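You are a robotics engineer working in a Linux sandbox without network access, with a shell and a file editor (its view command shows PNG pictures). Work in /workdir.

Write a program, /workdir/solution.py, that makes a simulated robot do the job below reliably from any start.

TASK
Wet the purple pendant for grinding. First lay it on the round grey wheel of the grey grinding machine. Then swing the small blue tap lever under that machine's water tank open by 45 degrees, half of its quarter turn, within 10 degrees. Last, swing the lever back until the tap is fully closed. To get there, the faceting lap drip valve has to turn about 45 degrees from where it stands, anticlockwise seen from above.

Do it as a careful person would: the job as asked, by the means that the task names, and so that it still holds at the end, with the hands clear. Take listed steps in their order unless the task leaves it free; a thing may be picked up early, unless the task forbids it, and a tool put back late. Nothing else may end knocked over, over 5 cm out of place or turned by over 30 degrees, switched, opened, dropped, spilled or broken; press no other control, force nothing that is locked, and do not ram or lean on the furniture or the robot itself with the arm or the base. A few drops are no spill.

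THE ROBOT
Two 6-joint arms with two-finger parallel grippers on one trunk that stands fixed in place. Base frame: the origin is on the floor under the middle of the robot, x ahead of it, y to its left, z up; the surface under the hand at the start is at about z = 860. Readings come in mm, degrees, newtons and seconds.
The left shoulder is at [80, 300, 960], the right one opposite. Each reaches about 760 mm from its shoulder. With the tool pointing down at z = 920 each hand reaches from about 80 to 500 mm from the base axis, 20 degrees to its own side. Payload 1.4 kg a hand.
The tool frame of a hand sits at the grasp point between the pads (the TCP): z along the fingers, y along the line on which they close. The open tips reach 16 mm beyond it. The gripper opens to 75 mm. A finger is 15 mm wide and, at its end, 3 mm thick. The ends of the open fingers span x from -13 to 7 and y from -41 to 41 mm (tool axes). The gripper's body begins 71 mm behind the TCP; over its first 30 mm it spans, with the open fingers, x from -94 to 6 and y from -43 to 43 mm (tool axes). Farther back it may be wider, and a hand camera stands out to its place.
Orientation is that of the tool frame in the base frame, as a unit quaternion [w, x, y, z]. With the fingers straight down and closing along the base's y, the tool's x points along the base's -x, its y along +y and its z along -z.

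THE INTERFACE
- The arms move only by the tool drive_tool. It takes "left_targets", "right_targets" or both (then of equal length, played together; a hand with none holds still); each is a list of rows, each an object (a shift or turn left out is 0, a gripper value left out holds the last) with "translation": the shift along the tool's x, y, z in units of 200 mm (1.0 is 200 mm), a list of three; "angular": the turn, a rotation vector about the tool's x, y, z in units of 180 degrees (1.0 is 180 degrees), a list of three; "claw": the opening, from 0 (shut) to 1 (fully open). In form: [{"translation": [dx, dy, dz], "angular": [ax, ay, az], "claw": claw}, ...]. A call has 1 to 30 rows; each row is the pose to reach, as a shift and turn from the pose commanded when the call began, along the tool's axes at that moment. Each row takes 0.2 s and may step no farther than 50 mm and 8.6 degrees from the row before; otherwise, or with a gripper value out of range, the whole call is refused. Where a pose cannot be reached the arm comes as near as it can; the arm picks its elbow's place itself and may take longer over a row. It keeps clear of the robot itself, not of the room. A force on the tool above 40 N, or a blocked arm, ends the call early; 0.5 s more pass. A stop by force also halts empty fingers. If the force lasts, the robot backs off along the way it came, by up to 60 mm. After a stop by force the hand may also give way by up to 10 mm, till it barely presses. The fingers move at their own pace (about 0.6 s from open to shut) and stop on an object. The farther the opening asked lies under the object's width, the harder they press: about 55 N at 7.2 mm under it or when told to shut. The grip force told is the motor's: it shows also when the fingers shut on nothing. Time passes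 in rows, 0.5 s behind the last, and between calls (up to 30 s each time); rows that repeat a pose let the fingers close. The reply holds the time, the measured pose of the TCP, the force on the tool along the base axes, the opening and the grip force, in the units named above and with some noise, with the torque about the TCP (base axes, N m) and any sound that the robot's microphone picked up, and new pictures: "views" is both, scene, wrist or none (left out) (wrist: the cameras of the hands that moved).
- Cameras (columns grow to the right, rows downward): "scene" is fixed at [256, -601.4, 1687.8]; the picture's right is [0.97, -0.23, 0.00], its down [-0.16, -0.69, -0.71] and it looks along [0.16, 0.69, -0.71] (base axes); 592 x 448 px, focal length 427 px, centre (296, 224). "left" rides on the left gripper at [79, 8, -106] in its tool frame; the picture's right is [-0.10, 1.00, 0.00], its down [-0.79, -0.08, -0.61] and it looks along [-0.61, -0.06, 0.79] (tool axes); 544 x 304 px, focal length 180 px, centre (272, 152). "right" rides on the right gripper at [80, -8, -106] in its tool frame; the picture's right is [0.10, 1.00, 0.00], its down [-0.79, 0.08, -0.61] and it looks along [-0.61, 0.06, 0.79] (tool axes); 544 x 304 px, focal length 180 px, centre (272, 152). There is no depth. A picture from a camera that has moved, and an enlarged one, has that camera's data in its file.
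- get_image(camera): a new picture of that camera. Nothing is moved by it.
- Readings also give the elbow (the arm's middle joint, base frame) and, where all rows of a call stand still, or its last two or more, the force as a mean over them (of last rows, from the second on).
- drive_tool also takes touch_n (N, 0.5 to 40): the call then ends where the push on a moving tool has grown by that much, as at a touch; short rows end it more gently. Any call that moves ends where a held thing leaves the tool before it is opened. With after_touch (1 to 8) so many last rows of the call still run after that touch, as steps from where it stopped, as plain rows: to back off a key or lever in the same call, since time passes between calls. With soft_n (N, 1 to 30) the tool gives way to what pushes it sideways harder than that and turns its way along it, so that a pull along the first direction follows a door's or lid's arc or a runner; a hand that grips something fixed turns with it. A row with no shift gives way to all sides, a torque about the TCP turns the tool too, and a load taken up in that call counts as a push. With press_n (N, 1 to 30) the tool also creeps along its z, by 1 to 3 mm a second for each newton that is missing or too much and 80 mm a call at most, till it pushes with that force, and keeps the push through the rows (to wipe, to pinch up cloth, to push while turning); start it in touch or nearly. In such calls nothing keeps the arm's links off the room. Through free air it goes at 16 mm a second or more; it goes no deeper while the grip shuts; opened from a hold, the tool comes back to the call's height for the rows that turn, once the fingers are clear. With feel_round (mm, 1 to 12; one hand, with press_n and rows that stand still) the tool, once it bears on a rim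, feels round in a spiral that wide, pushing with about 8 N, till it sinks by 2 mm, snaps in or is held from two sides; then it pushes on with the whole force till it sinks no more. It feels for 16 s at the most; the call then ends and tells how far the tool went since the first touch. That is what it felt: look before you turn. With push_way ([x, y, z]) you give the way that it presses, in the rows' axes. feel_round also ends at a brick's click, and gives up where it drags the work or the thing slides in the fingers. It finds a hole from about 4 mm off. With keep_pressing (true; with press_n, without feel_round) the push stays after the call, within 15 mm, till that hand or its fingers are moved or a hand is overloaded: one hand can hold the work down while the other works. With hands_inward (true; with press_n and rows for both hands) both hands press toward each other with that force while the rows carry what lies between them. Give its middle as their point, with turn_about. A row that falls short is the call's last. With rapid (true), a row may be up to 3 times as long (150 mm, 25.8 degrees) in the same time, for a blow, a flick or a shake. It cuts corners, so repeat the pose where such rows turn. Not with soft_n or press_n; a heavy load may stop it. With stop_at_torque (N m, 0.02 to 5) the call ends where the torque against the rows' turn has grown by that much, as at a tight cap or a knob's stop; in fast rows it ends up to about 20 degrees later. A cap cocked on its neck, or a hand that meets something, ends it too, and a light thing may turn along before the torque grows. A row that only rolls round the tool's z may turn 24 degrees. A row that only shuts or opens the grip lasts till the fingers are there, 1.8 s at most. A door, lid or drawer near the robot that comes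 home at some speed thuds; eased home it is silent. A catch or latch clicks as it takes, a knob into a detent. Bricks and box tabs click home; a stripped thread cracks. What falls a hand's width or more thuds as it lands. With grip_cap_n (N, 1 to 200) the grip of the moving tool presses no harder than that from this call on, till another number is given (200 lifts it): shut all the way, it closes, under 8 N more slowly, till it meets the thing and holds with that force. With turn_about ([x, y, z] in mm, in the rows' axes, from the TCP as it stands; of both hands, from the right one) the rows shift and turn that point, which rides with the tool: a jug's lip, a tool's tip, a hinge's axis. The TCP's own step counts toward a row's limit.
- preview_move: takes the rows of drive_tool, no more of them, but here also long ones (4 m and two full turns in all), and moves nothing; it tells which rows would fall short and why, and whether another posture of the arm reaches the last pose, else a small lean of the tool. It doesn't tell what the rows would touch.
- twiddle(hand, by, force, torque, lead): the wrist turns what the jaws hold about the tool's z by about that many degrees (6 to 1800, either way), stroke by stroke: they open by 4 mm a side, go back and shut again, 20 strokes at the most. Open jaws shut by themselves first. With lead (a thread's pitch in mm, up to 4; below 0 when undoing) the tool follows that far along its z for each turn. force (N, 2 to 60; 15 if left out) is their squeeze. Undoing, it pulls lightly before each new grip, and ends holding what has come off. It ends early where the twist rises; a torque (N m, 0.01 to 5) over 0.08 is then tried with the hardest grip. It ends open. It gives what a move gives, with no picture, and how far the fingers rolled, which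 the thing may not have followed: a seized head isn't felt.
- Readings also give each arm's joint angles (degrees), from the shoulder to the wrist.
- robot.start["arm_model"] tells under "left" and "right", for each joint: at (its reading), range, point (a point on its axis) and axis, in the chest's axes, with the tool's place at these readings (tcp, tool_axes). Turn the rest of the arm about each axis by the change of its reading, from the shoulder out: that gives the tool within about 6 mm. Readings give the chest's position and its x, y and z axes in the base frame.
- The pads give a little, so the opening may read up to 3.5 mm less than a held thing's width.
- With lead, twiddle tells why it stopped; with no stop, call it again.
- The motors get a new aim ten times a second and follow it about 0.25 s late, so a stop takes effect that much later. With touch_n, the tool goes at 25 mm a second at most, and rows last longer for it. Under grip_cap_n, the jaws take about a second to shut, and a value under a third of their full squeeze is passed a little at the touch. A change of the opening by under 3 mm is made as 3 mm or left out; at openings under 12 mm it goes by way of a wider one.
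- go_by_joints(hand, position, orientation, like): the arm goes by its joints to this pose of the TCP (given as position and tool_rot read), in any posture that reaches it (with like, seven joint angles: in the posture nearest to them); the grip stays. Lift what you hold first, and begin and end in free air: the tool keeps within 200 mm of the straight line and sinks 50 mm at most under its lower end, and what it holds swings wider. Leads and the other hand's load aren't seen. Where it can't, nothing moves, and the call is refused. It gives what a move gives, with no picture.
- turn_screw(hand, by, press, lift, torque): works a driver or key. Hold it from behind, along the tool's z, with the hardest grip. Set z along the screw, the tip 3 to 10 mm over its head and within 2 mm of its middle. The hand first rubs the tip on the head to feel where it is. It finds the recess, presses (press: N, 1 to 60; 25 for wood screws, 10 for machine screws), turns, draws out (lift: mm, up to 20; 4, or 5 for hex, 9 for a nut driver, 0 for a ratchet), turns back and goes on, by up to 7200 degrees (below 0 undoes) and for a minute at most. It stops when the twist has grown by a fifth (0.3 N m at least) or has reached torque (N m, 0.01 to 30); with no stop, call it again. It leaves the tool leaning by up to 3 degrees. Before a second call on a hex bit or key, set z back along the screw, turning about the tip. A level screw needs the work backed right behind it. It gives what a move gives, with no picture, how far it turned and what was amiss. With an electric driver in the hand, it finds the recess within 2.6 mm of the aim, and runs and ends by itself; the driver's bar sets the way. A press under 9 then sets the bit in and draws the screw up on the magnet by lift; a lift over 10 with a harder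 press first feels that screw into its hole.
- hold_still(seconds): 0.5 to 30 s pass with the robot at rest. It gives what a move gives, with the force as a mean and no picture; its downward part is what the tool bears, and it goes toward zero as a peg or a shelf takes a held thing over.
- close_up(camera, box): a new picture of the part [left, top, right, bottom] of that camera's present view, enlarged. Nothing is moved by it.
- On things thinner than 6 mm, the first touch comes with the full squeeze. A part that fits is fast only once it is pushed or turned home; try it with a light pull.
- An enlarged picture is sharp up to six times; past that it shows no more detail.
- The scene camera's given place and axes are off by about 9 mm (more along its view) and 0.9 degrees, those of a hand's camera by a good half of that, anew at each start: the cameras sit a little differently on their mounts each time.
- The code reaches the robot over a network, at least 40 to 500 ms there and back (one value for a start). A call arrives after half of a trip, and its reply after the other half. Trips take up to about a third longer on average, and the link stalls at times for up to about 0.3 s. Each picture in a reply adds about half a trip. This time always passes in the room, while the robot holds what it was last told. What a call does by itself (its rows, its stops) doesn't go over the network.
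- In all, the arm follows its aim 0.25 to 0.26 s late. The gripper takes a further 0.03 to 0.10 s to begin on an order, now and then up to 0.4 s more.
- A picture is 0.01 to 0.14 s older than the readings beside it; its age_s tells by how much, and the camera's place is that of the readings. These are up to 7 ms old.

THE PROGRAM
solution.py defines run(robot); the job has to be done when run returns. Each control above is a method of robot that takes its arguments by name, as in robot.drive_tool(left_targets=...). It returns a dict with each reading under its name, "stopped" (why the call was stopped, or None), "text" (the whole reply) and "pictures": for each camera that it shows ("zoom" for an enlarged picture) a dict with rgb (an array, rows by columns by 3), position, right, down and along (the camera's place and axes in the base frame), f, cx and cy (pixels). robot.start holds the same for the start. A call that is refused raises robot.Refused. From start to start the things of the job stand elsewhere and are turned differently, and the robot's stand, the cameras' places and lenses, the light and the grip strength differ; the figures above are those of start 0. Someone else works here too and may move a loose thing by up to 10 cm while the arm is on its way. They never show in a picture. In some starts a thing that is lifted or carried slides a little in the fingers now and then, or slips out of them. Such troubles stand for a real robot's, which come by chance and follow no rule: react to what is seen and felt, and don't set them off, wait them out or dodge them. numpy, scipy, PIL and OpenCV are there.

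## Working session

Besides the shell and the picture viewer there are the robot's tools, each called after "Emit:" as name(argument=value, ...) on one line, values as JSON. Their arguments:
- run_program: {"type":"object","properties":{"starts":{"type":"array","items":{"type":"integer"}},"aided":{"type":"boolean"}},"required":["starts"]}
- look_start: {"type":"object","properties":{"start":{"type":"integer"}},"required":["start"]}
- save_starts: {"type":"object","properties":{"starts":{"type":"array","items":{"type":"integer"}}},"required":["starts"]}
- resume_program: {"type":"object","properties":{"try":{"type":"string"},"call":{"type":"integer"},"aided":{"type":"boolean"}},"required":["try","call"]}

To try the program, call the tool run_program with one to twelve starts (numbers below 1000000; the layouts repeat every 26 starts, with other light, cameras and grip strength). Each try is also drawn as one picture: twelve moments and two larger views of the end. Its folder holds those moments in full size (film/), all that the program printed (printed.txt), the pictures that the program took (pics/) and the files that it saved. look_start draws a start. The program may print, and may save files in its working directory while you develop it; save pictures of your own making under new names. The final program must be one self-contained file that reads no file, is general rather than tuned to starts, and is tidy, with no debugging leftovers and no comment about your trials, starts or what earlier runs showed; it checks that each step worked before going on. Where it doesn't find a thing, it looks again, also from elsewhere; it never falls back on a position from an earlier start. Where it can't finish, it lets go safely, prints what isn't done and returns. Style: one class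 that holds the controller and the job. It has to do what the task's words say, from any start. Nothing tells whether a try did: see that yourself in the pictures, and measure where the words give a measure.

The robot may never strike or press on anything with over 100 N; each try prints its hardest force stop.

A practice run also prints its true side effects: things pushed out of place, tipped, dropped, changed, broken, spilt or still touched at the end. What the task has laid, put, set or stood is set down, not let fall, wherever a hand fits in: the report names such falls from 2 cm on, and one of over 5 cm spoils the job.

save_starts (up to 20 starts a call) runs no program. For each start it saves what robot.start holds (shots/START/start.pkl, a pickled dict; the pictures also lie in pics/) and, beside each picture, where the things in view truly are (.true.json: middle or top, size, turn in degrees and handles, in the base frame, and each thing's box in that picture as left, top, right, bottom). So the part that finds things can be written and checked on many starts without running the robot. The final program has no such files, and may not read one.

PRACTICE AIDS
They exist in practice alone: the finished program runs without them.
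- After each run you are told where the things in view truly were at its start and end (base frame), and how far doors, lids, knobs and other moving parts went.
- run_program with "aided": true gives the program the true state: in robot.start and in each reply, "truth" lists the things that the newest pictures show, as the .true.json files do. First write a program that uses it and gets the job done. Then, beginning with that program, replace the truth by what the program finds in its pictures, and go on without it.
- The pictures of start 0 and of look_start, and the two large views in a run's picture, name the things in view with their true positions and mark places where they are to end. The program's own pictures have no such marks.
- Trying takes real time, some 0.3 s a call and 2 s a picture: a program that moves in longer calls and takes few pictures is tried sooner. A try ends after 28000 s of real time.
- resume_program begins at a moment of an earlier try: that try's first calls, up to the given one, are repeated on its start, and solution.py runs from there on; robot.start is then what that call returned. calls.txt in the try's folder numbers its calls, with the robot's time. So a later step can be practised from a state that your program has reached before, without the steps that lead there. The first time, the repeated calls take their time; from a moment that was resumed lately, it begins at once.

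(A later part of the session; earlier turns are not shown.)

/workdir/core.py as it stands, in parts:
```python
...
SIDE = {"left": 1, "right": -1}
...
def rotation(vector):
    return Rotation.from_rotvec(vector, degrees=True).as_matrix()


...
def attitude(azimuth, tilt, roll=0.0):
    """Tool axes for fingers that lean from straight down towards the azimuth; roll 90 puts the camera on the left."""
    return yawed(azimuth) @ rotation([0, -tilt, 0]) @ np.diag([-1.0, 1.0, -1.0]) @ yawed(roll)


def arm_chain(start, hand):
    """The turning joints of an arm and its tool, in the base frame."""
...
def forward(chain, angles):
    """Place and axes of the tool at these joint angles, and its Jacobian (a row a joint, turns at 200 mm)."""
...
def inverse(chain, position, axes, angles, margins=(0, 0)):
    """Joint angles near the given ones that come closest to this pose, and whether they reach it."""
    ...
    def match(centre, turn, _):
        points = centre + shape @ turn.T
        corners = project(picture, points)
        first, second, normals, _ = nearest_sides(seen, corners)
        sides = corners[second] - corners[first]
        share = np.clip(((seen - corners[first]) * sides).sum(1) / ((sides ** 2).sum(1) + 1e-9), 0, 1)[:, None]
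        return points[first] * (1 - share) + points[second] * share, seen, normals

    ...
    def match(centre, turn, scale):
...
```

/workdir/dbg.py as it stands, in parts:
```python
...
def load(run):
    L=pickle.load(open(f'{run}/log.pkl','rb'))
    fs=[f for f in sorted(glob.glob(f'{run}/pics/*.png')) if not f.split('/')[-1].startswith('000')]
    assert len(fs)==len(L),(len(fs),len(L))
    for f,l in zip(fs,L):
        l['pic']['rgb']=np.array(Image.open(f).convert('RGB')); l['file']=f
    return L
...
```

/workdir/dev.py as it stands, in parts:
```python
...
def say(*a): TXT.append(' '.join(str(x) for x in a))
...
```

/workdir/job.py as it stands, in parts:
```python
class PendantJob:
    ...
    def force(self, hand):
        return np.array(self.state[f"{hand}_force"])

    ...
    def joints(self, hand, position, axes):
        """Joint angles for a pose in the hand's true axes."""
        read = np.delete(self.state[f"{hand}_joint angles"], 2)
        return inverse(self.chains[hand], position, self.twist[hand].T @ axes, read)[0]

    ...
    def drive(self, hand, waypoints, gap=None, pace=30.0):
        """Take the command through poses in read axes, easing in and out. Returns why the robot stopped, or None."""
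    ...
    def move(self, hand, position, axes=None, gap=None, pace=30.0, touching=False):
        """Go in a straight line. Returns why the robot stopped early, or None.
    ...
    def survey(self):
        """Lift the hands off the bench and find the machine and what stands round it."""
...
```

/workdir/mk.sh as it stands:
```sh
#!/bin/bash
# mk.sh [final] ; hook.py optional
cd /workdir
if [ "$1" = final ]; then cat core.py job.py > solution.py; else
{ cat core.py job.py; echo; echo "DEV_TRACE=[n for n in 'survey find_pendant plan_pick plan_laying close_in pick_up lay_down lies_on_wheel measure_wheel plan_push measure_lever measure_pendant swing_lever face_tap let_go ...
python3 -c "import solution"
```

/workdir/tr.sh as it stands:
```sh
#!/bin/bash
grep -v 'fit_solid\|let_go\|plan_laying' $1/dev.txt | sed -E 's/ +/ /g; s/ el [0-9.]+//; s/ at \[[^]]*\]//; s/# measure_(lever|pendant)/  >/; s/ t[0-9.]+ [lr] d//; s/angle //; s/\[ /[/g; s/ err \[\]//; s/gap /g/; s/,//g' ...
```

View /workdir/m0.png

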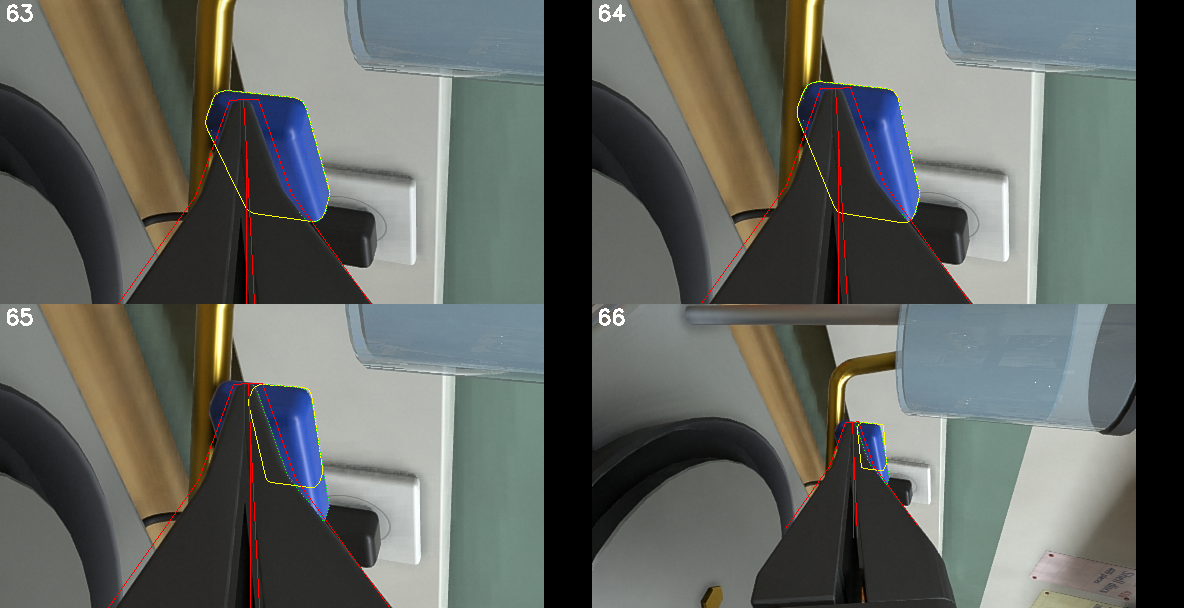

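View /workdir/m1.png

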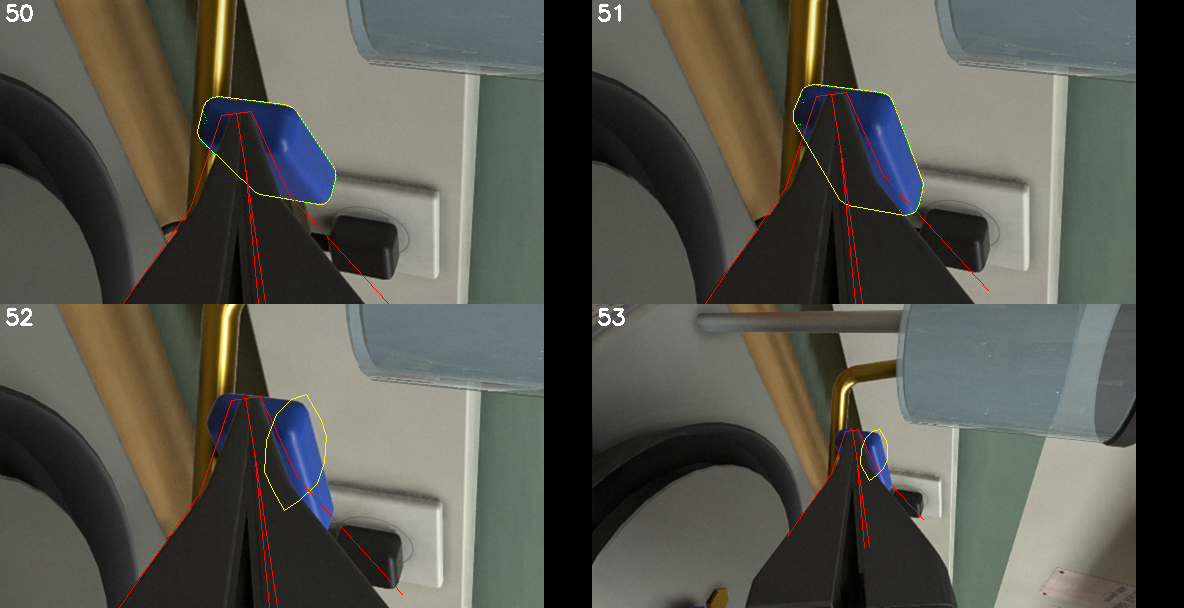

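View /workdir/m2.png

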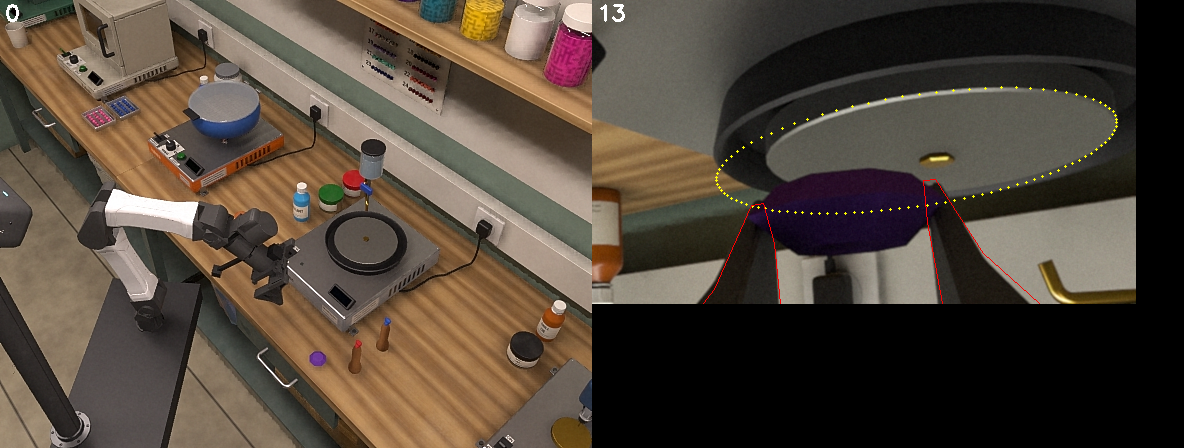

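```bash
cd /workdir && ./tr.sh runs/012_start10 | cut -c1-200 | head -n 48; cat dbg.py; grep -h 'fit_wheel\|# survey' runs/012_*/dev.txt | cut -c1-110
```

```text
 c1 [-0. 0. 89.4] err [0.7 -0.9 -4.4] F [-1.7 0.5 -2.2] g75.1 
 c2 [-1.3 0. 70.2] err [-0.1 -0.7 4.2] F [3.6 0.3 3.1] g75.1 
 c3 [-0. 0. 89.6] err [-1.5 0.8 -8.1] F [-0.6 -0.2 -1.8] g75.1 
 c4 [-0.7 -0. 67.6] err [-0.4 0.4 2.3] F [2.9 0.5 1.8] g75.1 
 c5 [-99.6 -164.1 -6. ] err [-3.5 2.6 0.2] F [0.5 1.1 1.1] g75.1 
 spot_machine pic 0 ([653.9 -4.1 954. ] 357.00)
 fit_wheel pic 1 ([662.9 -2.4 951.8] R[-0.3 -1.1 0. ] 0.98)
# survey [662.9 -2.4 954. ] yaw -1.6 lift 2.2 sticks [array([411.4 -221.1 968. ]) array([506. -225. 968.])]  > ([338.7 -211.5 864.6] R[0.1 -0.7 2.5]) 
# find_pendant ([338.7 -211.5 864.6] 2.48) 
# plan_pick (left -20.02 45.00) 
 fit_fingers pic 5 ([390.3 297.1 1042.1] R[179.4 45.8 178.9] 0.77)
 c12 [0.7 -1.1 -2.3] err [-1.4 -0.5 -1.3] F [-2.8 -0.3 -3.0] g75.1 
 fit_fingers pic 6 ([388.6 296.7 1042.2] R[179.6 30.7 178.8] 0.78)
 c14 [-1. 0.6 1.8] err [-0.3 -0.3 1.7] F [2.8 0.2 3.3] g75.1 
 fit_fingers pic 7 ([390.5 296.9 1042.1] R[179.3 60.7 178.8] 0.81)
 c16 [-141.7 -478.3 -26.1] err [1.9 -0.2 3.7] F [-1.6 7.6 -3.7] g64.1   > centre-tip [74.2 4.4 -133.5]
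 c20 [50.3 -10.7 -84.8] err [-3.6 -0.7 2.3] F [0.1 0.5 1.0] g64.1   > centre-tip [30.2 -1. -51.1]
 c22 [23.8 -5.7 -39.7] err [-1.1 8.1 -9.6] F [-2.6 6.8 -0.6] g64.1 
 c23 [-2.6 -12. 10.5] err [0.7 -4.9 2.6] F [-1.0 4.8 -0.6] g64.1 
 c24 [-1.5 6.9 4. ] err [-0.6 0.4 -4.9] F [2.7 -8.2 0.4] g64.1 
 c25 [0.9 -0.1 5. ] err [-1.2 1.9 -4.5] F [0.4 3.4 -2.9] g64.1 
 c26 [1.3 -0.4 -7.5] err [0.8 -0.4 1.8] F [-0.6 4.8 -0.6] g64.1   > centre-tip [1.2 -3.7 -16. ]
 c28 [-1.4 -5.2 -19.5] err [0.4 -2.6 6.4] F [-0.2 0.0 2.0] g64.1 
 c29 [1.1 3.7 -5.8] err [1. 1.7 -3.4] F [-0.8 -0.2 0.2] g64.1 
 c30 [-0.5 -4.6 19. ] err [-0.1 -1.1 3.9] F [1.5 -3.0 -0.8] g64.1 
 c31 [3.3 3. -4.7] err [1.6 1. 0.2] F [1.2 -3.8 -0.2] g64.1   > centre-tip [0.7 0.1 1.3]
 c33 [0.2 1.3 -17. ] err [-0.3 -0.5 2.6] F [0.1 -1.1 2.1] g64.1 
 c34 [-0. 0. -3.] F [-1.0 -0.4 2.1] g64.1   > centre-tip [-0.4 1.3 5.5]
# close_in True 
 c36 [0. 0. 0.] F [-1.3 3.6 1.7] g36.0 
 c37 [1.2 -0.6 40.5] err [0.1 0.8 -7.7] F [-1.0 0.9 -2.8] g36.0 
# pick_up True 
 c38 [-1.5 4.3 98.6] err [-1.2 2.1 -4.4] F [-1.1 5.1 -2.0] g36.0 
 c39 [170.6 249.1 28.6] err [-3.1 -1.2 5.3] F [0.9 -2.1 0.4] g36.0 
 fit_wheel pic 15 ([660.1 17.7 956.4] R[0.9 -0.3 -0. ] 0.99)
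# measure_wheel [659.7 16.5 956. ]   > centre-tip [-1.3 -0.1 6.1]
 c42 [124.4 -16.8 -42.9] err [0.3 1.2 3.4] F [-7.8 3.3 -3.9] g36.0 
 fit_wheel pic 17 ([659.7 11.3 956.9] R[0.1 -0.1 -0. ] 0.89)
# measure_wheel [659.6 11.2 956.8]   > centre-tip [-1.4 -0. 6.2]
 c45 [-0. -9.3 -8.3] err [1.5 1.3 -5.6] F [4.6 -2.0 -0.5] g36.0 
 c46 [-3.4 -0.3 19.3] err [0.3 0.6 21.1] F [5.3 -2.9 1.3] g36.0 
 c47 [2.5 -2.1 -47.3] err [4.1 -4.2 -6.7] F [10.8 -5.1 6.0] g36.0 
 c48 [0.2 5.4 27.8] err [1.9 0.1 -4. ] F [7.4 -4.9 1.3] g36.0 
 c49 [-3.8 0. -0.9] err [-3. 1.9 -0.8] F [-1.5 1.2 -1.9] g36.0   > centre-tip [-1.7 -0. 6.3]
 c51 [-0.8 -2. -10.2] err [-4.5 1.3 1. ] F [6.1 -2.0 2.2] g36.0 
 c52 [0. 0. 0.] F [0.9 -1.2 -0.1] g51.9 
 c53 [-4. 2.3 28.7] err [-2.4 0.6 -9.7] F [-3.2 1.3 -0.8] g51.9 
import sys,pickle,glob,json
from PIL import Image
exec(open('/workdir/core.py').read())
np.set_printoptions(suppress=True, precision=1, linewidth=200)
def load(run):
    L=pickle.load(open(f'{run}/log.pkl','rb'))
    fs=[f for f in sorted(glob.glob(f'{run}/pics/*.png')) if not f.split('/')[-1].startswith('000')]
    assert len(fs)==len(L),(len(fs),len(L))
    for f,l in zip(fs,L):
        l['pic']['rgb']=np.array(Image.open(f).convert('RGB')); l['file']=f
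    return L
def draw(pic,pts,col=(255,255,0),im=None,hull=True,s=2):
    if im is None: im=cv2.resize(pic['rgb'],None,fx=s,fy=s,interpolation=cv2.INTER_CUBIC)
    px=project(pic,pts)*s
    if hull: cv2.polylines(im,[cv2.convexHull(px.astype(np.int32))],True,col,1)
    else:
        for p in px: cv2.circle(im,tuple(p.astype(int).tolist()),1,col,-1)
    return im
       fit_wheel pic 1 ([607.8 517.1 951.9], R[-0.6 -0.2  0. ], 1.00)
# survey  [607.8 517.1 954. ] yaw 45.1 lift 2.1 sticks [array([590.2, 183.9, 968. ]), array([657.6, 250.9, 968
       fit_wheel pic 13 ([568.9 524.9 973.2], R[-1.2 -1.7  0. ], 0.42)
       fit_wheel pic 1 ([662.9  -2.4 951.8], R[-0.3 -1.1  0. ], 0.98)
# survey  [662.9  -2.4 954. ] yaw -1.6 lift 2.2 sticks [array([ 411.4, -221.1,  968. ]), array([ 506., -225., 
       fit_wheel pic 15 ([660.1  17.7 956.4], R[ 0.9 -0.3 -0. ], 0.99)
       fit_wheel pic 17 ([659.7  11.3 956.9], R[ 0.1 -0.1 -0. ], 0.89)
       fit_wheel pic 20 ([658.8  14.3 955.7], R[ 0.1  0.  -0. ], 1.00)
       fit_wheel pic 1 ([683.4 445.9 954.5], R[-0.3  0.1 -0. ], 1.00)
# survey  [683.4 445.9 954. ] yaw 44.6 lift -0.5 sticks [array([666.5, 111.8, 968. ]), array([733.3, 179.4, 96
       fit_wheel pic 14 ([666.6 481.6 967. ], R[2.  0.4 0. ], 0.73)
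       fit_wheel pic 16 ([668.9 479.4 967.3], R[ 0.2 -0.1  0. ], 0.88)
       fit_wheel pic 19 ([668.3 475.9 965.9], R[-0.4 -0.1  0. ], 0.95)
       fit_wheel pic 1 ([660.1 108.7 949.4], R[ 0.1  0.  -0. ], 1.00)
# survey  [660.1 108.7 954. ] yaw 0.2 lift 4.6 sticks [array([783.5, 262.1, 968. ]), array([ 412.9, -114. ,  9
       fit_wheel pic 14 ([657.4 104.2 959.2], R[-1.1 -0.2  0. ], 0.83)
       fit_wheel pic 16 ([659.2 106.7 960.2], R[-0.1 -0.1 -0. ], 0.86)
       fit_wheel pic 19 ([658.3 108.5 958.5], R[ 0.1  0.  -0. ], 0.97)
       fit_wheel pic 1 ([714.2 102.5 956.1], R[-0.3  0.5 -0. ], 0.96)
# survey  [714.2 102.5 954. ] yaw 0.8 lift -2.1 sticks [array([ 466.8, -131.5,  968. ]), array([ 563.1, -129.4
       fit_wheel pic 13 ([711.5 107.5 954.7], R[ 0.1 -0.4 -0. ], 0.85)
       fit_wheel pic 15 ([712.6 110.9 955.2], R[-0.2 -0.1  0. ], 0.81)
       fit_wheel pic 18 ([709.3 103.6 953.2], R[ 0.1  0.2 -0. ], 0.91)
       fit_wheel pic 1 ([665.7 116.  946.3], R[-0.2 -0.4  0. ], 0.96)
# survey  [665.7 116.  954. ] yaw -1.8 lift 7.7 sticks [array([ 412.3, -103.8,  968. ]), array([ 507.1, -106.5
       fit_wheel pic 13 ([664.3 117.9 946.6], R[-1.3 -0.5  0. ], 0.84)
       fit_wheel pic 15 ([663.2 114.9 945.6], R[-0.2 -0.1  0. ], 0.88)
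       fit_wheel pic 18 ([663.3 118.5 943.5], R[-0.   0.1  0. ], 1.00)
```

```bash
cd /workdir && cat > an2.py <<'EOF'
exec(open('/workdir/dbg.py').read())
def moves(run):
    model,st,MOV=pickle.load(open(run+'/mov.pkl','rb'))
    start={**st,'arm_model':model}
    ch={h:arm_chain(start,h) for h in SIDE}
    def pose(s,h):
        w,x,y,z=s[h+'_tool_rot']; return np.array(s[h+'_position']),Rotation.from_quat([x,y,z,w]).as_matrix()
    aim={h:pose(st,h) for h in SIDE}; prev={h:np.delete(st[h+'_joint angles'],2) for h in SIDE}
    out=[]
    for h,row,s in MOV:
        p,R=aim[h]
        aim[h]=(p+R@np.array(row.get('translation',[0,0,0.]))*200, R@rotation(np.array(row.get('angular',[0,0,0.]))*180))
        q=np.delete(s[h+'_joint angles'],2)
        qm=inverse(ch[h],*pose(s,h),q)[0]; qc=inverse(ch[h],*aim[h],q)[0]
        out.append(dict(h=h,q=qm,dq=qm-prev[h],lag=qc-qm,F=np.array(s[h+'_force']),gap=s[h+'_finger_gap'],ch=ch[h],cmd=qc))
        prev[h]=qm
    return out
if __name__=='__main__':
    np.set_printoptions(precision=2)
    for m in moves(sys.argv[1])[:int(sys.argv[2])]:
        if m['h']=='left': print(' '.join('%6.1f'%x for x in m['q']),'|',' '.join('%6.1f'%x for x in m['dq']),'|',' '.join('%5.2f'%x for x in m['lag']))
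EOF
python3 an2.py runs/012_start10 40
```

```text
   0.5   25.3   75.8   79.6   89.7   -0.2 |    0.2   -1.4  -17.4   19.5    0.1    0.1 | -0.20 -0.93  0.20 -0.07 -0.11 -0.08
   0.6  -16.2  112.9   37.8   90.1   -0.1 |    0.2  -41.5   37.1  -41.7    0.4    0.1 | -0.22 -0.70  0.58 -0.42 -0.19  0.03
   0.7   -3.5   96.2   56.8   90.1   -0.3 |    0.1   12.7  -16.8   19.0    0.0   -0.1 | -0.12  0.45 -0.55  0.34 -0.22  0.15
   0.6  -27.7  129.5   17.8   90.1   -0.1 |   -0.1  -24.2   33.3  -39.0   -0.1    0.2 | -0.08 -0.62  0.91 -0.80 -0.09 -0.10
  75.8   39.4   47.7   63.5  126.1   46.1 |   75.2   67.1  -81.8   45.7   36.0   46.2 |  0.13  0.01  0.94 -0.52 -0.41  0.10
  71.1   40.9   65.3   40.4  123.9   44.6 |   -4.7    1.5   17.6  -23.1   -2.1   -1.5 | -0.62  0.51  0.36 -0.55 -0.72 -0.39
  68.5   45.8   66.7   34.5  122.5   42.0 |   -2.6    5.0    1.4   -6.0   -1.4   -2.7 | -0.33  0.95 -1.41 -0.02 -0.36 -0.13
  68.8   46.7   63.3   34.8  122.5   42.4 |    0.3    0.8   -3.4    0.3   -0.0    0.4 |  0.14  0.56 -0.41 -0.30 -0.00 -0.02
  68.8   46.4   65.1   34.3  122.6   42.3 |   -0.0   -0.3    1.8   -0.5    0.1   -0.1 |  0.18 -0.75 -0.41  0.44  0.29 -0.16
  68.7   46.2   65.2   34.6  122.5   42.1 |   -0.0   -0.2    0.1    0.4   -0.1   -0.1 |  0.20 -0.70 -1.27  0.78  0.70 -0.05
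  68.8   46.4   63.9   35.2  123.2   42.2 |    0.1    0.1   -1.3    0.5    0.8    0.1 |  0.11  0.49 -0.86  0.59  0.36 -0.03
  68.9   47.6   64.3   32.8  122.8   42.3 |    0.1    1.3    0.3   -2.4   -0.5    0.1 |  0.07  0.58  0.70 -0.69 -0.27 -0.04
  68.7   47.8   65.9   31.8  122.9   42.3 |   -0.2    0.2    1.6   -1.1    0.2   -0.1 |  0.20  0.49  0.18 -0.30  0.29  0.03
  68.9   47.8   64.5   33.0  122.9   42.3 |    0.2   -0.1   -1.4    1.2    0.0    0.1 |  0.03 -0.73  0.03 -0.21 -0.36 -0.06
  68.6   47.6   65.6   32.0  122.7   42.3 |   -0.3   -0.2    1.1   -0.9   -0.2   -0.1 | -0.11 -0.59 -0.01 -0.17 -0.21  0.00
  68.6   47.7   66.4   30.8  122.7   42.3 |   -0.0    0.1    0.9   -1.3   -0.0   -0.0 | -0.23  0.78 -0.14 -0.04 -0.48 -0.28
  68.6   47.9   66.4   30.5  122.7   42.3 |    0.0    0.2   -0.0   -0.3    0.1    0.1 | -0.23  0.79  0.28 -0.32 -0.54 -0.34
  68.5   47.9   66.4   30.8  122.7   41.9 |   -0.2    0.0    0.0    0.3   -0.0   -0.4 | -0.08  0.78  0.27 -0.61 -0.52  0.08
  68.4   47.6   62.6   35.5  122.7   41.7 |   -0.1   -0.3   -3.8    4.7   -0.1   -0.2 | -0.03 -1.44 -0.16  0.04 -0.14  0.11
  68.5   55.6   21.1   68.8  122.6   41.5 |    0.0    8.0  -41.5   33.3   -0.0   -0.3 | -0.07  0.63 -1.04  0.67 -0.11 -0.04
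  32.6   16.7   85.2   27.6  100.3   12.7 |  -35.9  -38.9   64.0  -41.1  -22.3  -28.8 | -0.50 -0.92  0.43 -1.04 -0.54 -0.33
  27.1   53.7   31.7   45.9   97.3    9.6 |   -5.5   37.0  -53.5   18.2   -3.1   -3.0 | -0.36  1.83 -2.88  1.92 -0.45 -0.30
  27.6   53.2   38.7   40.2   97.8    9.8 |    0.5   -0.5    7.0   -5.7    0.5    0.1 |  0.21 -1.30  0.04 -0.58  0.39  0.12
  27.7   52.5   35.0   42.8   97.8    9.7 |    0.1   -0.8   -3.7    2.6    0.1   -0.0 |  0.27 -0.92  0.36 -0.20  0.41  0.31
  28.0   53.9   38.3   39.1   98.3   10.1 |    0.3    1.4    3.3   -3.7    0.5    0.4 | -0.00  0.80  0.10  0.94 -0.04  0.15
  27.7   53.1   38.8   39.9   97.8    9.7 |   -0.4   -0.8    0.5    0.7   -0.5   -0.4 | -0.27 -1.19 -0.35  0.58 -0.37 -0.04
  27.8   52.5   38.6   41.4   98.0    9.8 |    0.1   -0.6   -0.2    1.6    0.2    0.1 | -0.02 -0.88  0.07 -0.22  0.30  0.27
  27.8   52.0   41.0   39.9   97.8    9.8 |    0.1   -0.6    2.3   -1.6   -0.2    0.0 | -0.09 -0.57  0.34 -0.58 -0.32  0.37
  27.7   52.1   40.7   40.1   97.5   10.0 |   -0.1    0.1   -0.3    0.2   -0.3    0.2 | -0.00 -0.70  0.61 -0.79 -0.07  0.20
  27.8   59.1   18.7   55.0   97.5    9.9 |    0.1    7.0  -22.0   14.9   -0.0   -0.1 | -0.08  0.49 -0.93  0.91 -0.07  0.25
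  32.2   20.3   78.7   35.4  101.0   13.1 |    4.4  -38.8   59.9  -19.6    3.5    3.2 |  0.22 -0.94  0.88 -0.78  0.20  0.27
  32.2   20.2   78.8   35.3  100.9   13.1 |   -0.0   -0.1    0.1   -0.1   -0.2   -0.1 |  0.25 -0.87  0.77 -0.70  0.36  0.35
  33.3    4.5  115.2  -10.3  104.3  -82.5 |    1.1  -15.8   36.4  -45.6    3.4  -95.6 | -0.40 -0.82  0.52 -0.55 -0.48 -0.54
  29.7   27.8   88.4   -3.6  100.6  -84.1 |   -3.5   23.3  -26.9    6.7   -3.7   -1.6 | -0.20  0.49 -0.16  0.34 -0.07 -0.44
  29.6   24.6   92.0   -7.4  100.5  -84.0 |   -0.1   -3.2    3.7   -3.8   -0.1    0.1 | -0.20 -1.13  0.70 -0.42 -0.13  0.24
  25.6   31.5   84.2   -6.8   97.0  -84.9 |   -4.0    6.9   -7.8    0.7   -3.5   -0.9 | -0.13  1.01 -1.74  1.21 -0.30 -0.29
  25.0   36.2   75.3   -2.0   96.1  -84.9 |   -0.6    4.7   -8.9    4.8   -0.9   -0.0 | -0.31  1.28 -2.19  1.61 -0.42 -0.42
```

```bash
cd /workdir && cat > hook2.py <<'EOF'
def DEV_HOOK(job):
    def go():
        job.survey()
        h='left'
        def show(tag):
            ch=job.chains[h]; q=job.joints(h,*job.pose(h)); qc=inverse(ch,*job.aim[h],q)[0]
            say(tag,'t%.1f'%job.state['time_s'],'q',np.round(q,1).tolist(),'lag',np.round(qc-q,2).tolist(),'xyz',job.pose(h)[0]-job.aim[h][0],job.force(h))
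        A=attitude(-25,50)
        job.move(h,np.array([480,100,1080.]),A)
        P=np.array([480,100,1080.])
        for d,pace in (([130,-50,-30],15),([-10,4,0],15),([10,-4,0],15),([0,0,-20],15),([0,0,6],15),([0,0,-6],15),([-130,50,50],15),([130,-50,-30],30),([0,0,-20],15),([-130,50,50],15),([130,-50,-30],8),([0,0,-20],4),([0,0,-5],4),([0,0,5],4),([5,-2,0],4),([5,-2,0],4),([-5,2,0],4),([-5,2,0],4)):
            P=P+d
            job.drive(h,[(P,A)],pace=pace); show('@ %s %d'%(d,pace))
            for s in (0.5,1.5):
                job.state=job.robot.hold_still(seconds=s); show('@    hold')
    job.run=go
EOF
./mk.sh hook2.py
```

```text
(no output)
```

Emit:
run_program(starts=[10], aided=true)

```text
start 10: the program ran to its end; ended at 115 s after 63 calls; force stops 0; side effects: none; picture: runs/013_start10/film.png
truly, at the start (base frame, mm): dull pendant middle [336.0, -204.0, 867.0], turned 48.0 degrees; faceting lap wheel middle [660.0, 10.0, 947.0], turned to 0.0 degrees (shut 0.0, open 360.0); faceting lap drip valve middle [725.0, 85.0, 1045.0], turned to 0.0 degrees (shut 0.0, open 90.0); dull pendant middle [410.0, 229.0, 867.0], turned 90.0 degrees; dop stick middle [410.0, -215.0, 918.0], turned 90.0 degrees; dull pendant middle [505.0, 289.0, 867.0], turned 90.0 degrees; dull pendant middle [505.0, 229.0, 867.0], turned 90.0 degrees; dop stick middle [505.0, -215.0, 918.0], turned 90.0 degrees; faceting lap power switch middle [478.0, 120.0, 946.0], turned to -28.0 degrees (shut -28.0, open 28.0); coolant bottle middle [644.0, 255.0, 921.0], turned -90.0 degrees; coolant cap middle [644.0, 255.0, 978.0], turned -90.0 degrees; machine bench second drawer middle [457.0, -50.0, 755.0], slid to 0.0 (shut 0.0, open 320.0);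 fine grit tin middle [742.0, 235.0, 887.0], turned -112.0 degrees; drill bits tin middle [742.0, -455.0, 887.0], turned -78.0 degrees; faceting lap cord middle [800.0, -168.0, 883.0]; bead drill chuck middle [620.0, -650.0, 998.0], turned to 0.0 degrees (shut 0.0, open 360.0)
truly, at the end (base frame, mm): dull pendant middle [336.0, -204.0, 867.0], turned 48.0 degrees; faceting lap wheel middle [660.0, 10.0, 947.0], turned to 0.0 degrees (shut 0.0, open 360.0); faceting lap drip valve middle [725.0, 85.0, 1045.0], turned to 0.0 degrees (shut 0.0, open 90.0); faceting lap power switch middle [478.0, 120.0, 946.0], turned to -28.0 degrees (shut -28.0, open 28.0); coolant cap middle [644.0, 255.0, 978.0], turned -90.0 degrees; coolant bottle middle [644.0, 255.0, 921.0], turned -90.0 degrees; dull pendant middle [505.0, 229.0, 867.0], turned 90.0 degrees; bead drill power switch middle [488.0, -570.0, 926.0], turned to -28.0 degrees (shut -28.0, open 28.0); fine grit tin middle [742.0, 235.0, 887.0], turned -112.0 degrees; dull pendant middle [505.0, 289.0, 867.0], turned 90.0 degrees; dull pendant middle [410.0, 229.0, 867.0], turned 90.0 degrees; dop stick middle [505.0, -215.0, 918.0], turned 90.0 degrees; dop stick middle [410.0, -215.0, 918.0], turned 90.0 degrees; machine bench second drawer middle [457.0, -50.0, 755.0], slid to 0.0 (shut 0.0, open 320.0); faceting lap cord middle [800.0, -168.0, 883.0]; coarse grit tin middle [840.0, 235.0, 887.0], turned -112.0 degrees
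truly, parts that move: faceting lap wheel turns from 0 (shut) to 360 (open) degrees: 0 at the start, 0 to 0 on the way, 0 at the end; faceting lap drip valve turns from 0 (shut) to 90 (open) degrees: 0 at the start, 0 to 0 on the way, 0 at the end; faceting lap power switch turns from -28 (shut) to 28 (open) degrees: -28 at the start, -28 to -28 on the way, -28 at the end; machine bench second drawer slides from 0 (shut) to 320 (open) mm: 0 at the start, 0 to 0 on the way, 0 at the end; bead drill chuck turns from 0 (shut) to 360 (open) degrees: 0 at the start, 0 to 0 on the way, 0 at the end; bead drill ram slides from 0 (shut) to 35 (open) mm: -0 at the start, -0 to -0 on the way, -0 at the end; bead drill power switch turns from -28 (shut) to 28 (open) degrees: -28 at the start, -28 to -28 on the way, -28 at the end
```

```bash
cd /workdir && grep '^@' runs/013_start10/dev.txt | sed -E 's/ +/ /g; s/,//g' | sed -E 's/q \[([-0-9.]+) ([-0-9.]+) ([-0-9.]+) ([-0-9.]+) [^]]*\]/q \2 \3 \4/'
```

```text
@ [130 -50 -30] 15 t20.6 q 47.6 32.3 49.0 lag [-0.16 1.18 -1.79 1.64 -0.37 -0.3] xyz [ 0.4 -1.1 4.4] [-7.2 2.8 -3.1]
@ hold t21.9 q 47.7 32.2 49.1 lag [-0.16 1.13 -1.69 1.6 -0.37 -0.3] xyz [ 0.5 -1.1 4.4] [-7.7 2.9 -3.2]
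@ hold t24.2 q 47.7 32.2 49.1 lag [-0.15 1.12 -1.67 1.57 -0.36 -0.29] xyz [ 0.5 -1. 4.5] [-6.4 3.3 -2.5]
@ [-10 4 0] 15 t25.4 q 44.3 41.3 46.0 lag [-0.11 -1.24 -0.27 -0.04 -0.4 -0.23] xyz [ 1. -0.6 -14.4] [ 8.4 -4.6 2.9]
@ hold t26.6 q 44.2 41.4 46.0 lag [-0.1 -1.21 -0.35 0.01 -0.39 -0.22] xyz [ 1. -0.5 -14.5] [ 7.8 -3.8 3.2]
@ hold t28.9 q 44.2 41.3 46.0 lag [-0.09 -1.22 -0.29 -0.04 -0.39 -0.22] xyz [ 1. -0.4 -14.3] [ 8.6 -4. 3.2]
@ [10 -4 0] 15 t30.1 q 47.6 31.6 49.3 lag [-0.15 1.18 -1.04 1.4 -0.43 -0.21] xyz [ 0.8 -0.9 8.8] [-8. 3.7 -3.2]
@ hold t31.4 q 47.7 31.5 49.3 lag [-0.14 1.12 -0.94 1.35 -0.43 -0.21] xyz [ 0.9 -0.9 8.8] [-7. 2.8 -2.1]
@ hold t33.7 q 47.6 31.6 49.2 lag [-0.13 1.17 -1.06 1.42 -0.42 -0.2] xyz [ 0.9 -0.8 8.7] [-6.3 2. -1.7]
@ [0 0 -20] 15 t35.1 q 45.7 43.3 42.5 lag [-0.12 -0.8 -0.76 0.15 -0.42 -0.21] xyz [ -0.3 -0.1 -13. ] [ 7.6 -3.6 2. ]
@ hold t36.4 q 45.7 43.3 42.5 lag [-0.12 -0.8 -0.76 0.15 -0.42 -0.21] xyz [ -0.3 -0.1 -13. ] [ 7.6 -3.3 3.3]
@ hold t38.7 q 45.7 43.3 42.5 lag [-0.11 -0.79 -0.75 0.14 -0.42 -0.2] xyz [ -0.3 0. -12.9] [ 7.3 -4. 2.2]
@ [0 0 6] 15 t39.9 q 45.7 40.8 43.8 lag [-0.08 0.05 -1.22 0.93 -0.24 -0.14] xyz [ 0.5 -0.5 -5.4] [-5.3 1.8 -4.1]
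@ hold t41.1 q 45.7 40.7 43.9 lag [-0.08 0.02 -1.12 0.87 -0.24 -0.14] xyz [ 0.5 -0.5 -5.2] [-3.2 2.2 -2.6]
@ hold t43.4 q 45.6 40.9 43.6 lag [-0.09 0.15 -1.39 1.11 -0.32 -0.24] xyz [ 0.6 -0.5 -5. ] [-2.7 0.6 -2.6]
@ [0 0 -6] 15 t44.6 q 45.6 42.8 42.6 lag [-0.09 -0.75 -0.35 0.07 -0.35 -0.18] xyz [ 0.3 -0.2 -9.9] [ 7. -3.8 2.8]
@ hold t45.9 q 45.6 42.9 42.5 lag [-0.08 -0.74 -0.38 0.08 -0.35 -0.17] xyz [ 0.3 -0.1 -9.9] [ 7.4 -3.4 2.4]
@ hold t48.2 q 45.6 42.8 42.6 lag [-0.08 -0.75 -0.33 0.05 -0.35 -0.17] xyz [ 0.3 -0.1 -9.8] [ 5.9 -3.4 2.3]
@ [-130 50 50] 15 t51.1 q 9.6 83.9 36.2 lag [0.19 -0.54 -0.02 0.88 0.29 0.45] xyz [ 4. -0.8 -2. ] [ 4.4 -1.6 1.4]
@ hold t52.4 q 9.6 83.9 36.2 lag [0.18 -0.52 -0.04 0.88 0.29 0.45] xyz [ 3.9 -0.8 -2. ] [ 3.7 -0.6 1.7]
@ hold t54.7 q 9.6 83.9 36.2 lag [0.17 -0.5 -0.1 0.91 0.28 0.44] xyz [ 3.8 -0.8 -2.1] [ 3.9 -2.3 1. ]
@ [130 -50 -30] 30 t56.7 q 48.4 30.2 50.3 lag [-0.32 0.35 0.33 0.35 -0.45 -0.3] xyz [ 0. -2.5 6.7] [-7.6 2.5 -4.3]
@ hold t58.0 q 48.4 30.3 50.3 lag [-0.31 0.37 0.28 0.37 -0.44 -0.29] xyz [ 0. -2.4 6.7] [-8.2 3.7 -4.2]
@ hold t60.3 q 48.5 30.1 50.4 lag [-0.29 0.31 0.41 0.3 -0.43 -0.28] xyz [ 0.1 -2.3 6.8] [-7. 2.4 -3.4]
@ [0 0 -20] 15 t61.7 q 46.3 41.4 43.5 lag [-0.28 -1.45 1.14 -0.83 -0.48 -0.32] xyz [ 0.4 -2.2 -9.1] [ 7.5 -3.8 2.3]
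@ hold t63.0 q 46.3 41.3 43.5 lag [-0.27 -1.47 1.18 -0.85 -0.47 -0.31] xyz [ 0.5 -2.1 -9.1] [ 6.5 -4.3 1.1]
@ hold t65.3 q 46.3 41.4 43.4 lag [-0.25 -1.43 1.11 -0.82 -0.45 -0.29] xyz [ 0.5 -1.9 -9.1] [ 7.6 -3.3 1.6]
@ [-130 50 50] 15 t68.2 q 9.7 83.8 36.1 lag [0.23 -0.64 0.01 0.95 0.28 0.38] xyz [ 4.6 -0.7 -2.3] [ 4. -0.8 1.5]
@ hold t69.5 q 9.7 83.9 36.1 lag [0.22 -0.61 -0.04 0.97 0.28 0.37] xyz [ 4.5 -0.7 -2.4] [ 3.9 -1.7 2.6]
@ hold t71.8 q 9.7 83.9 36.1 lag [0.21 -0.61 -0.03 0.96 0.31 0.47] xyz [ 4.4 -0.8 -2.4] [ 3.8 -1.5 2. ]
@ [130 -50 -30] 8 t76.4 q 48.1 31.2 49.8 lag [-0.23 0.73 -0.71 0.88 -0.51 -0.31] xyz [ 0.1 -1.4 5.1] [-7.4 2. -3.8]
@ hold t77.7 q 48.1 31.1 49.8 lag [-0.23 0.67 -0.6 0.83 -0.51 -0.31] xyz [ 0.2 -1.4 5.1] [-7.1 3.2 -4. ]
@ hold t80.0 q 48.2 31.0 49.9 lag [-0.21 0.62 -0.47 0.76 -0.5 -0.3] xyz [ 0.3 -1.3 5.2] [-7.5 2.5 -3.6]
@ [0 0 -20] 4 t82.0 q 45.2 42.9 42.6 lag [-0.18 -0.36 -0.41 0.01 -0.35 -0.24] xyz [-0.8 -0.8 -6.5] [ 6.9 -3.5 2.6]
@ hold t83.2 q 45.2 42.9 42.6 lag [-0.18 -0.36 -0.41 0.01 -0.35 -0.24] xyz [-0.8 -0.8 -6.5] [ 6.7 -4.6 1.8]
@ hold t85.5 q 45.2 42.9 42.6 lag [-0.17 -0.34 -0.44 0.03 -0.35 -0.24] xyz [-0.8 -0.7 -6.5] [ 7.6 -3.5 3. ]
@ [0 0 -5] 4 t86.9 q 44.9 44.8 41.0 lag [-0.19 -0.65 -0.06 -0.05 -0.36 -0.25] xyz [-0.1 -1.2 -7.2] [ 5.5 -2.8 3.4]
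@ hold t88.1 q 44.9 44.9 41.0 lag [-0.18 -0.6 -0.16 -0.01 -0.36 -0.25] xyz [-0.2 -1.1 -7.2] [ 6.7 -3.4 3. ]
@ hold t90.4 q 44.9 44.9 41.0 lag [-0.18 -0.6 -0.16 -0.01 -0.36 -0.25] xyz [-0.2 -1.1 -7.2] [ 6.1 -3.6 2.3]
@ [0 0 5] 4 t91.8 q 44.9 44.0 41.5 lag [-0.25 0.01 -1.55 1.13 -0.46 -0.23] xyz [-0.2 -1.5 -7.6] [-9.8 5.1 -4.5]
@ hold t93.0 q 44.9 43.8 41.7 lag [-0.21 -0.07 -1.3 0.96 -0.43 -0.21] xyz [ 0. -1.2 -7.1] [-3.7 1.7 -1.7]
@ hold t95.3 q 44.7 44.3 41.3 lag [-0.21 0.22 -1.82 1.36 -0.49 -0.28] xyz [-0.1 -1.1 -6.8] [-2.6 0.6 -3. ]
@ [5 -2 0] 4 t96.7 q 45.9 39.7 43.0 lag [-0.23 1.51 -1.7 1.62 -0.47 -0.27] xyz [-0.4 -1.2 8.2] [-6.9 3.1 -2.6]
@ hold t98.0 q 45.9 39.7 43.0 lag [-0.23 1.51 -1.7 1.62 -0.47 -0.27] xyz [-0.4 -1.2 8.2] [-6.8 4. -2.3]
@ hold t100.3 q 45.9 39.7 43.0 lag [-0.22 1.48 -1.68 1.62 -0.47 -0.27] xyz [-0.3 -1.2 8.1] [-7.6 1.6 -2.1]
@ [5 -2 0] 4 t101.7 q 49.1 34.3 45.7 lag [-0.17 1.23 -1.81 1.38 -0.39 -0.18] xyz [-0.5 -0.7 4.1] [-7.8 2.9 -3.1]
@ hold t103.0 q 49.1 34.3 45.7 lag [-0.17 1.23 -1.81 1.38 -0.39 -0.18] xyz [-0.5 -0.7 4.1] [-7.1 2.7 -3.2]
@ hold t105.2 q 49.2 34.2 45.8 lag [-0.17 1.16 -1.65 1.29 -0.39 -0.18] xyz [-0.4 -0.7 4.2] [-7.4 2.3 -2.4]
@ [-5 2 0] 4 t106.6 q 48.0 39.0 44.4 lag [-0.17 -0.59 -1.0 0.2 -0.36 -0.28] xyz [ -1. -0.6 -12.4] [ 8.1 -4.7 1.9]
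@ hold t107.9 q 48.0 39.0 44.4 lag [-0.17 -0.59 -1.0 0.2 -0.36 -0.28] xyz [ -1. -0.6 -12.4] [ 7.8 -4. 2.4]
@ hold t110.2 q 48.0 39.0 44.4 lag [-0.16 -0.59 -0.98 0.18 -0.35 -0.28] xyz [ -1. -0.5 -12.3] [ 8. -3.2 1.8]
@ [-5 2 0] 4 t111.5 q 45.3 43.4 42.2 lag [-0.16 -0.39 -0.88 0.38 -0.42 -0.19] xyz [-0.4 -0.5 -9. ] [12. -5.9 5.2]
@ hold t112.8 q 45.5 42.9 42.6 lag [-0.18 -0.61 -0.44 0.02 -0.42 -0.24] xyz [-0.5 -0.7 -9.2] [ 7.2 -3.7 2.5]
@ hold t115.1 q 45.4 43.0 42.6 lag [-0.17 -0.55 -0.54 0.06 -0.42 -0.23] xyz [-0.6 -0.6 -9.2] [ 7.3 -4. 2.4]
```

```bash
cd /workdir && cat > an3.py <<'EOF'
exec(open('/workdir/an2.py').read().split("if __name__")[0])
import re
data=[]
for run in sorted(glob.glob('runs/01[0-9]_start*')):
    try: M=moves(run)
    except Exception as e: continue
    lines=[l for l in open(run+'/dev.txt') if re.match(r'  c\d+ ',l)]
    if len(lines)!=len(M): print('skip',run); continue
    for m,l in zip(M,lines):
        m['free']=('err []' not in l or '013' in run) and 'stopped' not in l
        m['J']=np.radians(forward(m['ch'],m['q'])[2]).T
    if '012_start12' in run: M=M[:-6]
    data.append((run,M))
def evaluate(lam,gain,prior=np.zeros(6),both=0.0,verbose=False):
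    errs=[]
    for run,M in data:
        L={h:np.array([-prior,prior]) for h in SIDE}; n={h:0 for h in SIDE}
        for m in M:
            if not m['free']: continue
            l=L[m['h']]; dq=m['dq']; J=m['J']
            ways=np.array([dq<-0.25,dq>0.25])
            if not ways.any(0)[1:4].all(): continue
            pred=np.select(ways,l,m['lag'])
            e=J@(m['lag']-pred); n[m['h']]+=1
            if n[m['h']]>2: errs.append(np.linalg.norm(e[:3]))
            d=np.linalg.solve(J.T@J+lam**2*np.eye(6),J.T@e)*gain
            l+=ways*d+both*ways[::-1]*d
    errs=np.array(errs); return '%d rms %.2f p90 %.2f max %.1f'%(len(errs),np.sqrt(np.mean(errs**2)),np.percentile(errs,90),errs.max())
pr=np.array([.2,.7,.55,.45,.3,.2])
print('old',evaluate(0.01,1))
for lam in (1,2,3,5):
  for gain in (1,0.7,0.5):
    print(lam,gain,evaluate(lam,gain),'|',evaluate(lam,gain,pr),'|',evaluate(lam,gain,pr,0.5),'|',evaluate(lam,gain,pr,-0.5))
for run,M in data:
    A=[];b=[]
    for m in M:
        if m['free'] and m['h']=='left' and (np.abs(m['dq'][1:4])>0.25).all():
            s=np.sign(m['dq'])*(np.abs(m['dq'])>0.25)
            A.append(np.hstack([m['J']*s,m['J']])); b.append(m['J']@m['lag'])
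    A=np.vstack(A);b=np.concatenate(b); x=np.linalg.solve(A.T@A+4*np.eye(12),A.T@b)
    print(run,np.round(x,2).tolist(),'%.2f'%np.sqrt(np.mean(((b-A@x).reshape(-1,6)[:,:3]**2).sum(1))))
EOF
python3 an3.py
```

```text
old 314 rms 7.34 p90 9.92 max 50.7
1 1 314 rms 6.96 p90 8.60 max 51.0 | 314 rms 6.94 p90 8.60 max 51.0 | 314 rms 7.05 p90 8.69 max 59.7 | 314 rms 6.77 p90 8.60 max 38.9
1 0.7 314 rms 6.38 p90 8.11 max 49.3 | 314 rms 6.34 p90 7.99 max 49.3 | 314 rms 6.43 p90 8.15 max 56.0 | 314 rms 6.21 p90 8.00 max 41.3
1 0.5 314 rms 6.14 p90 7.67 max 48.9 | 314 rms 6.06 p90 7.88 max 48.9 | 314 rms 6.11 p90 7.60 max 53.1 | 314 rms 6.02 p90 7.25 max 45.0
2 1 314 rms 6.83 p90 7.87 max 51.5 | 314 rms 6.80 p90 7.87 max 51.5 | 314 rms 6.95 p90 8.62 max 61.3 | 314 rms 6.57 p90 7.85 max 38.6
2 0.7 314 rms 6.32 p90 7.90 max 49.6 | 314 rms 6.25 p90 7.89 max 49.6 | 314 rms 6.36 p90 7.88 max 56.6 | 314 rms 6.12 p90 7.68 max 42.1
2 0.5 314 rms 6.11 p90 7.58 max 49.2 | 314 rms 6.00 p90 7.92 max 49.2 | 314 rms 6.06 p90 7.63 max 53.0 | 314 rms 6.00 p90 7.12 max 46.2
3 1 314 rms 6.71 p90 7.90 max 51.8 | 314 rms 6.66 p90 7.92 max 51.8 | 314 rms 6.82 p90 8.50 max 62.1 | 314 rms 6.44 p90 8.00 max 39.3
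3 0.7 314 rms 6.24 p90 7.59 max 49.7 | 314 rms 6.16 p90 7.76 max 49.7 | 314 rms 6.26 p90 7.83 max 56.4 | 314 rms 6.09 p90 7.50 max 43.5
3 0.5 314 rms 6.09 p90 7.54 max 49.6 | 314 rms 5.96 p90 7.70 max 49.6 | 314 rms 5.99 p90 7.54 max 52.7 | 314 rms 6.00 p90 6.76 max 47.6
5 1 314 rms 6.47 p90 7.62 max 51.5 | 314 rms 6.40 p90 7.67 max 51.5 | 314 rms 6.53 p90 8.37 max 60.9 | 314 rms 6.30 p90 7.83 max 42.2
5 0.7 314 rms 6.16 p90 7.43 max 50.1 | 314 rms 6.04 p90 7.48 max 50.2 | 314 rms 6.10 p90 7.78 max 55.1 | 314 rms 6.08 p90 7.12 max 46.7
5 0.5 314 rms 6.11 p90 7.43 max 50.4 | 314 rms 5.92 p90 7.15 max 50.5 | 314 rms 5.92 p90 7.57 max 52.1 | 314 rms 6.04 p90 6.81 max 50.2
runs/010_start20 [0.27, 0.55, 0.29, 0.06, -0.13, 0.15, -0.13, 0.11, -0.09, -0.46, -0.07, -0.1] 5.53
runs/010_start6 [-0.16, 0.65, 0.36, -0.14, -0.79, 0.12, -0.99, 0.86, -0.49, -1.08, 0.38, -0.41] 18.76
runs/011_start6 [0.16, 0.65, 0.27, 0.27, 0.17, 0.27, -0.02, -0.0, -0.07, -0.07, 0.01, -0.02] 2.28
runs/012_start1 [0.14, 0.5, 0.34, 0.15, 0.17, 0.25, 0.03, 0.01, -0.11, -0.14, 0.08, 0.01] 1.85
runs/012_start10 [0.21, 0.76, 0.31, 0.19, 0.26, 0.17, -0.1, -0.19, -0.08, -0.04, -0.13, 0.01] 3.43
runs/012_start12 [0.14, 0.68, 0.41, 0.51, 0.27, 0.23, 0.02, -0.03, -0.11, -0.15, -0.02, -0.07] 1.66
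runs/012_start15 [0.12, 0.74, 0.27, 0.24, 0.18, 0.17, -0.03, -0.08, -0.03, -0.03, -0.07, -0.11] 1.58
runs/012_start18 [0.17, 0.75, 0.35, 0.37, 0.08, 0.28, 0.0, -0.18, 0.18, -0.19, -0.01, -0.07] 3.13
runs/012_start23 [0.19, 0.6, 0.4, 0.41, 0.13, 0.26, -0.02, 0.1, -0.21, 0.1, -0.08, -0.08] 2.61
runs/013_start10 [0.08, 0.8, 0.24, 0.37, 0.04, -0.1, -0.14, -0.42, 0.45, -0.07, -0.3, -0.18] 2.98
```

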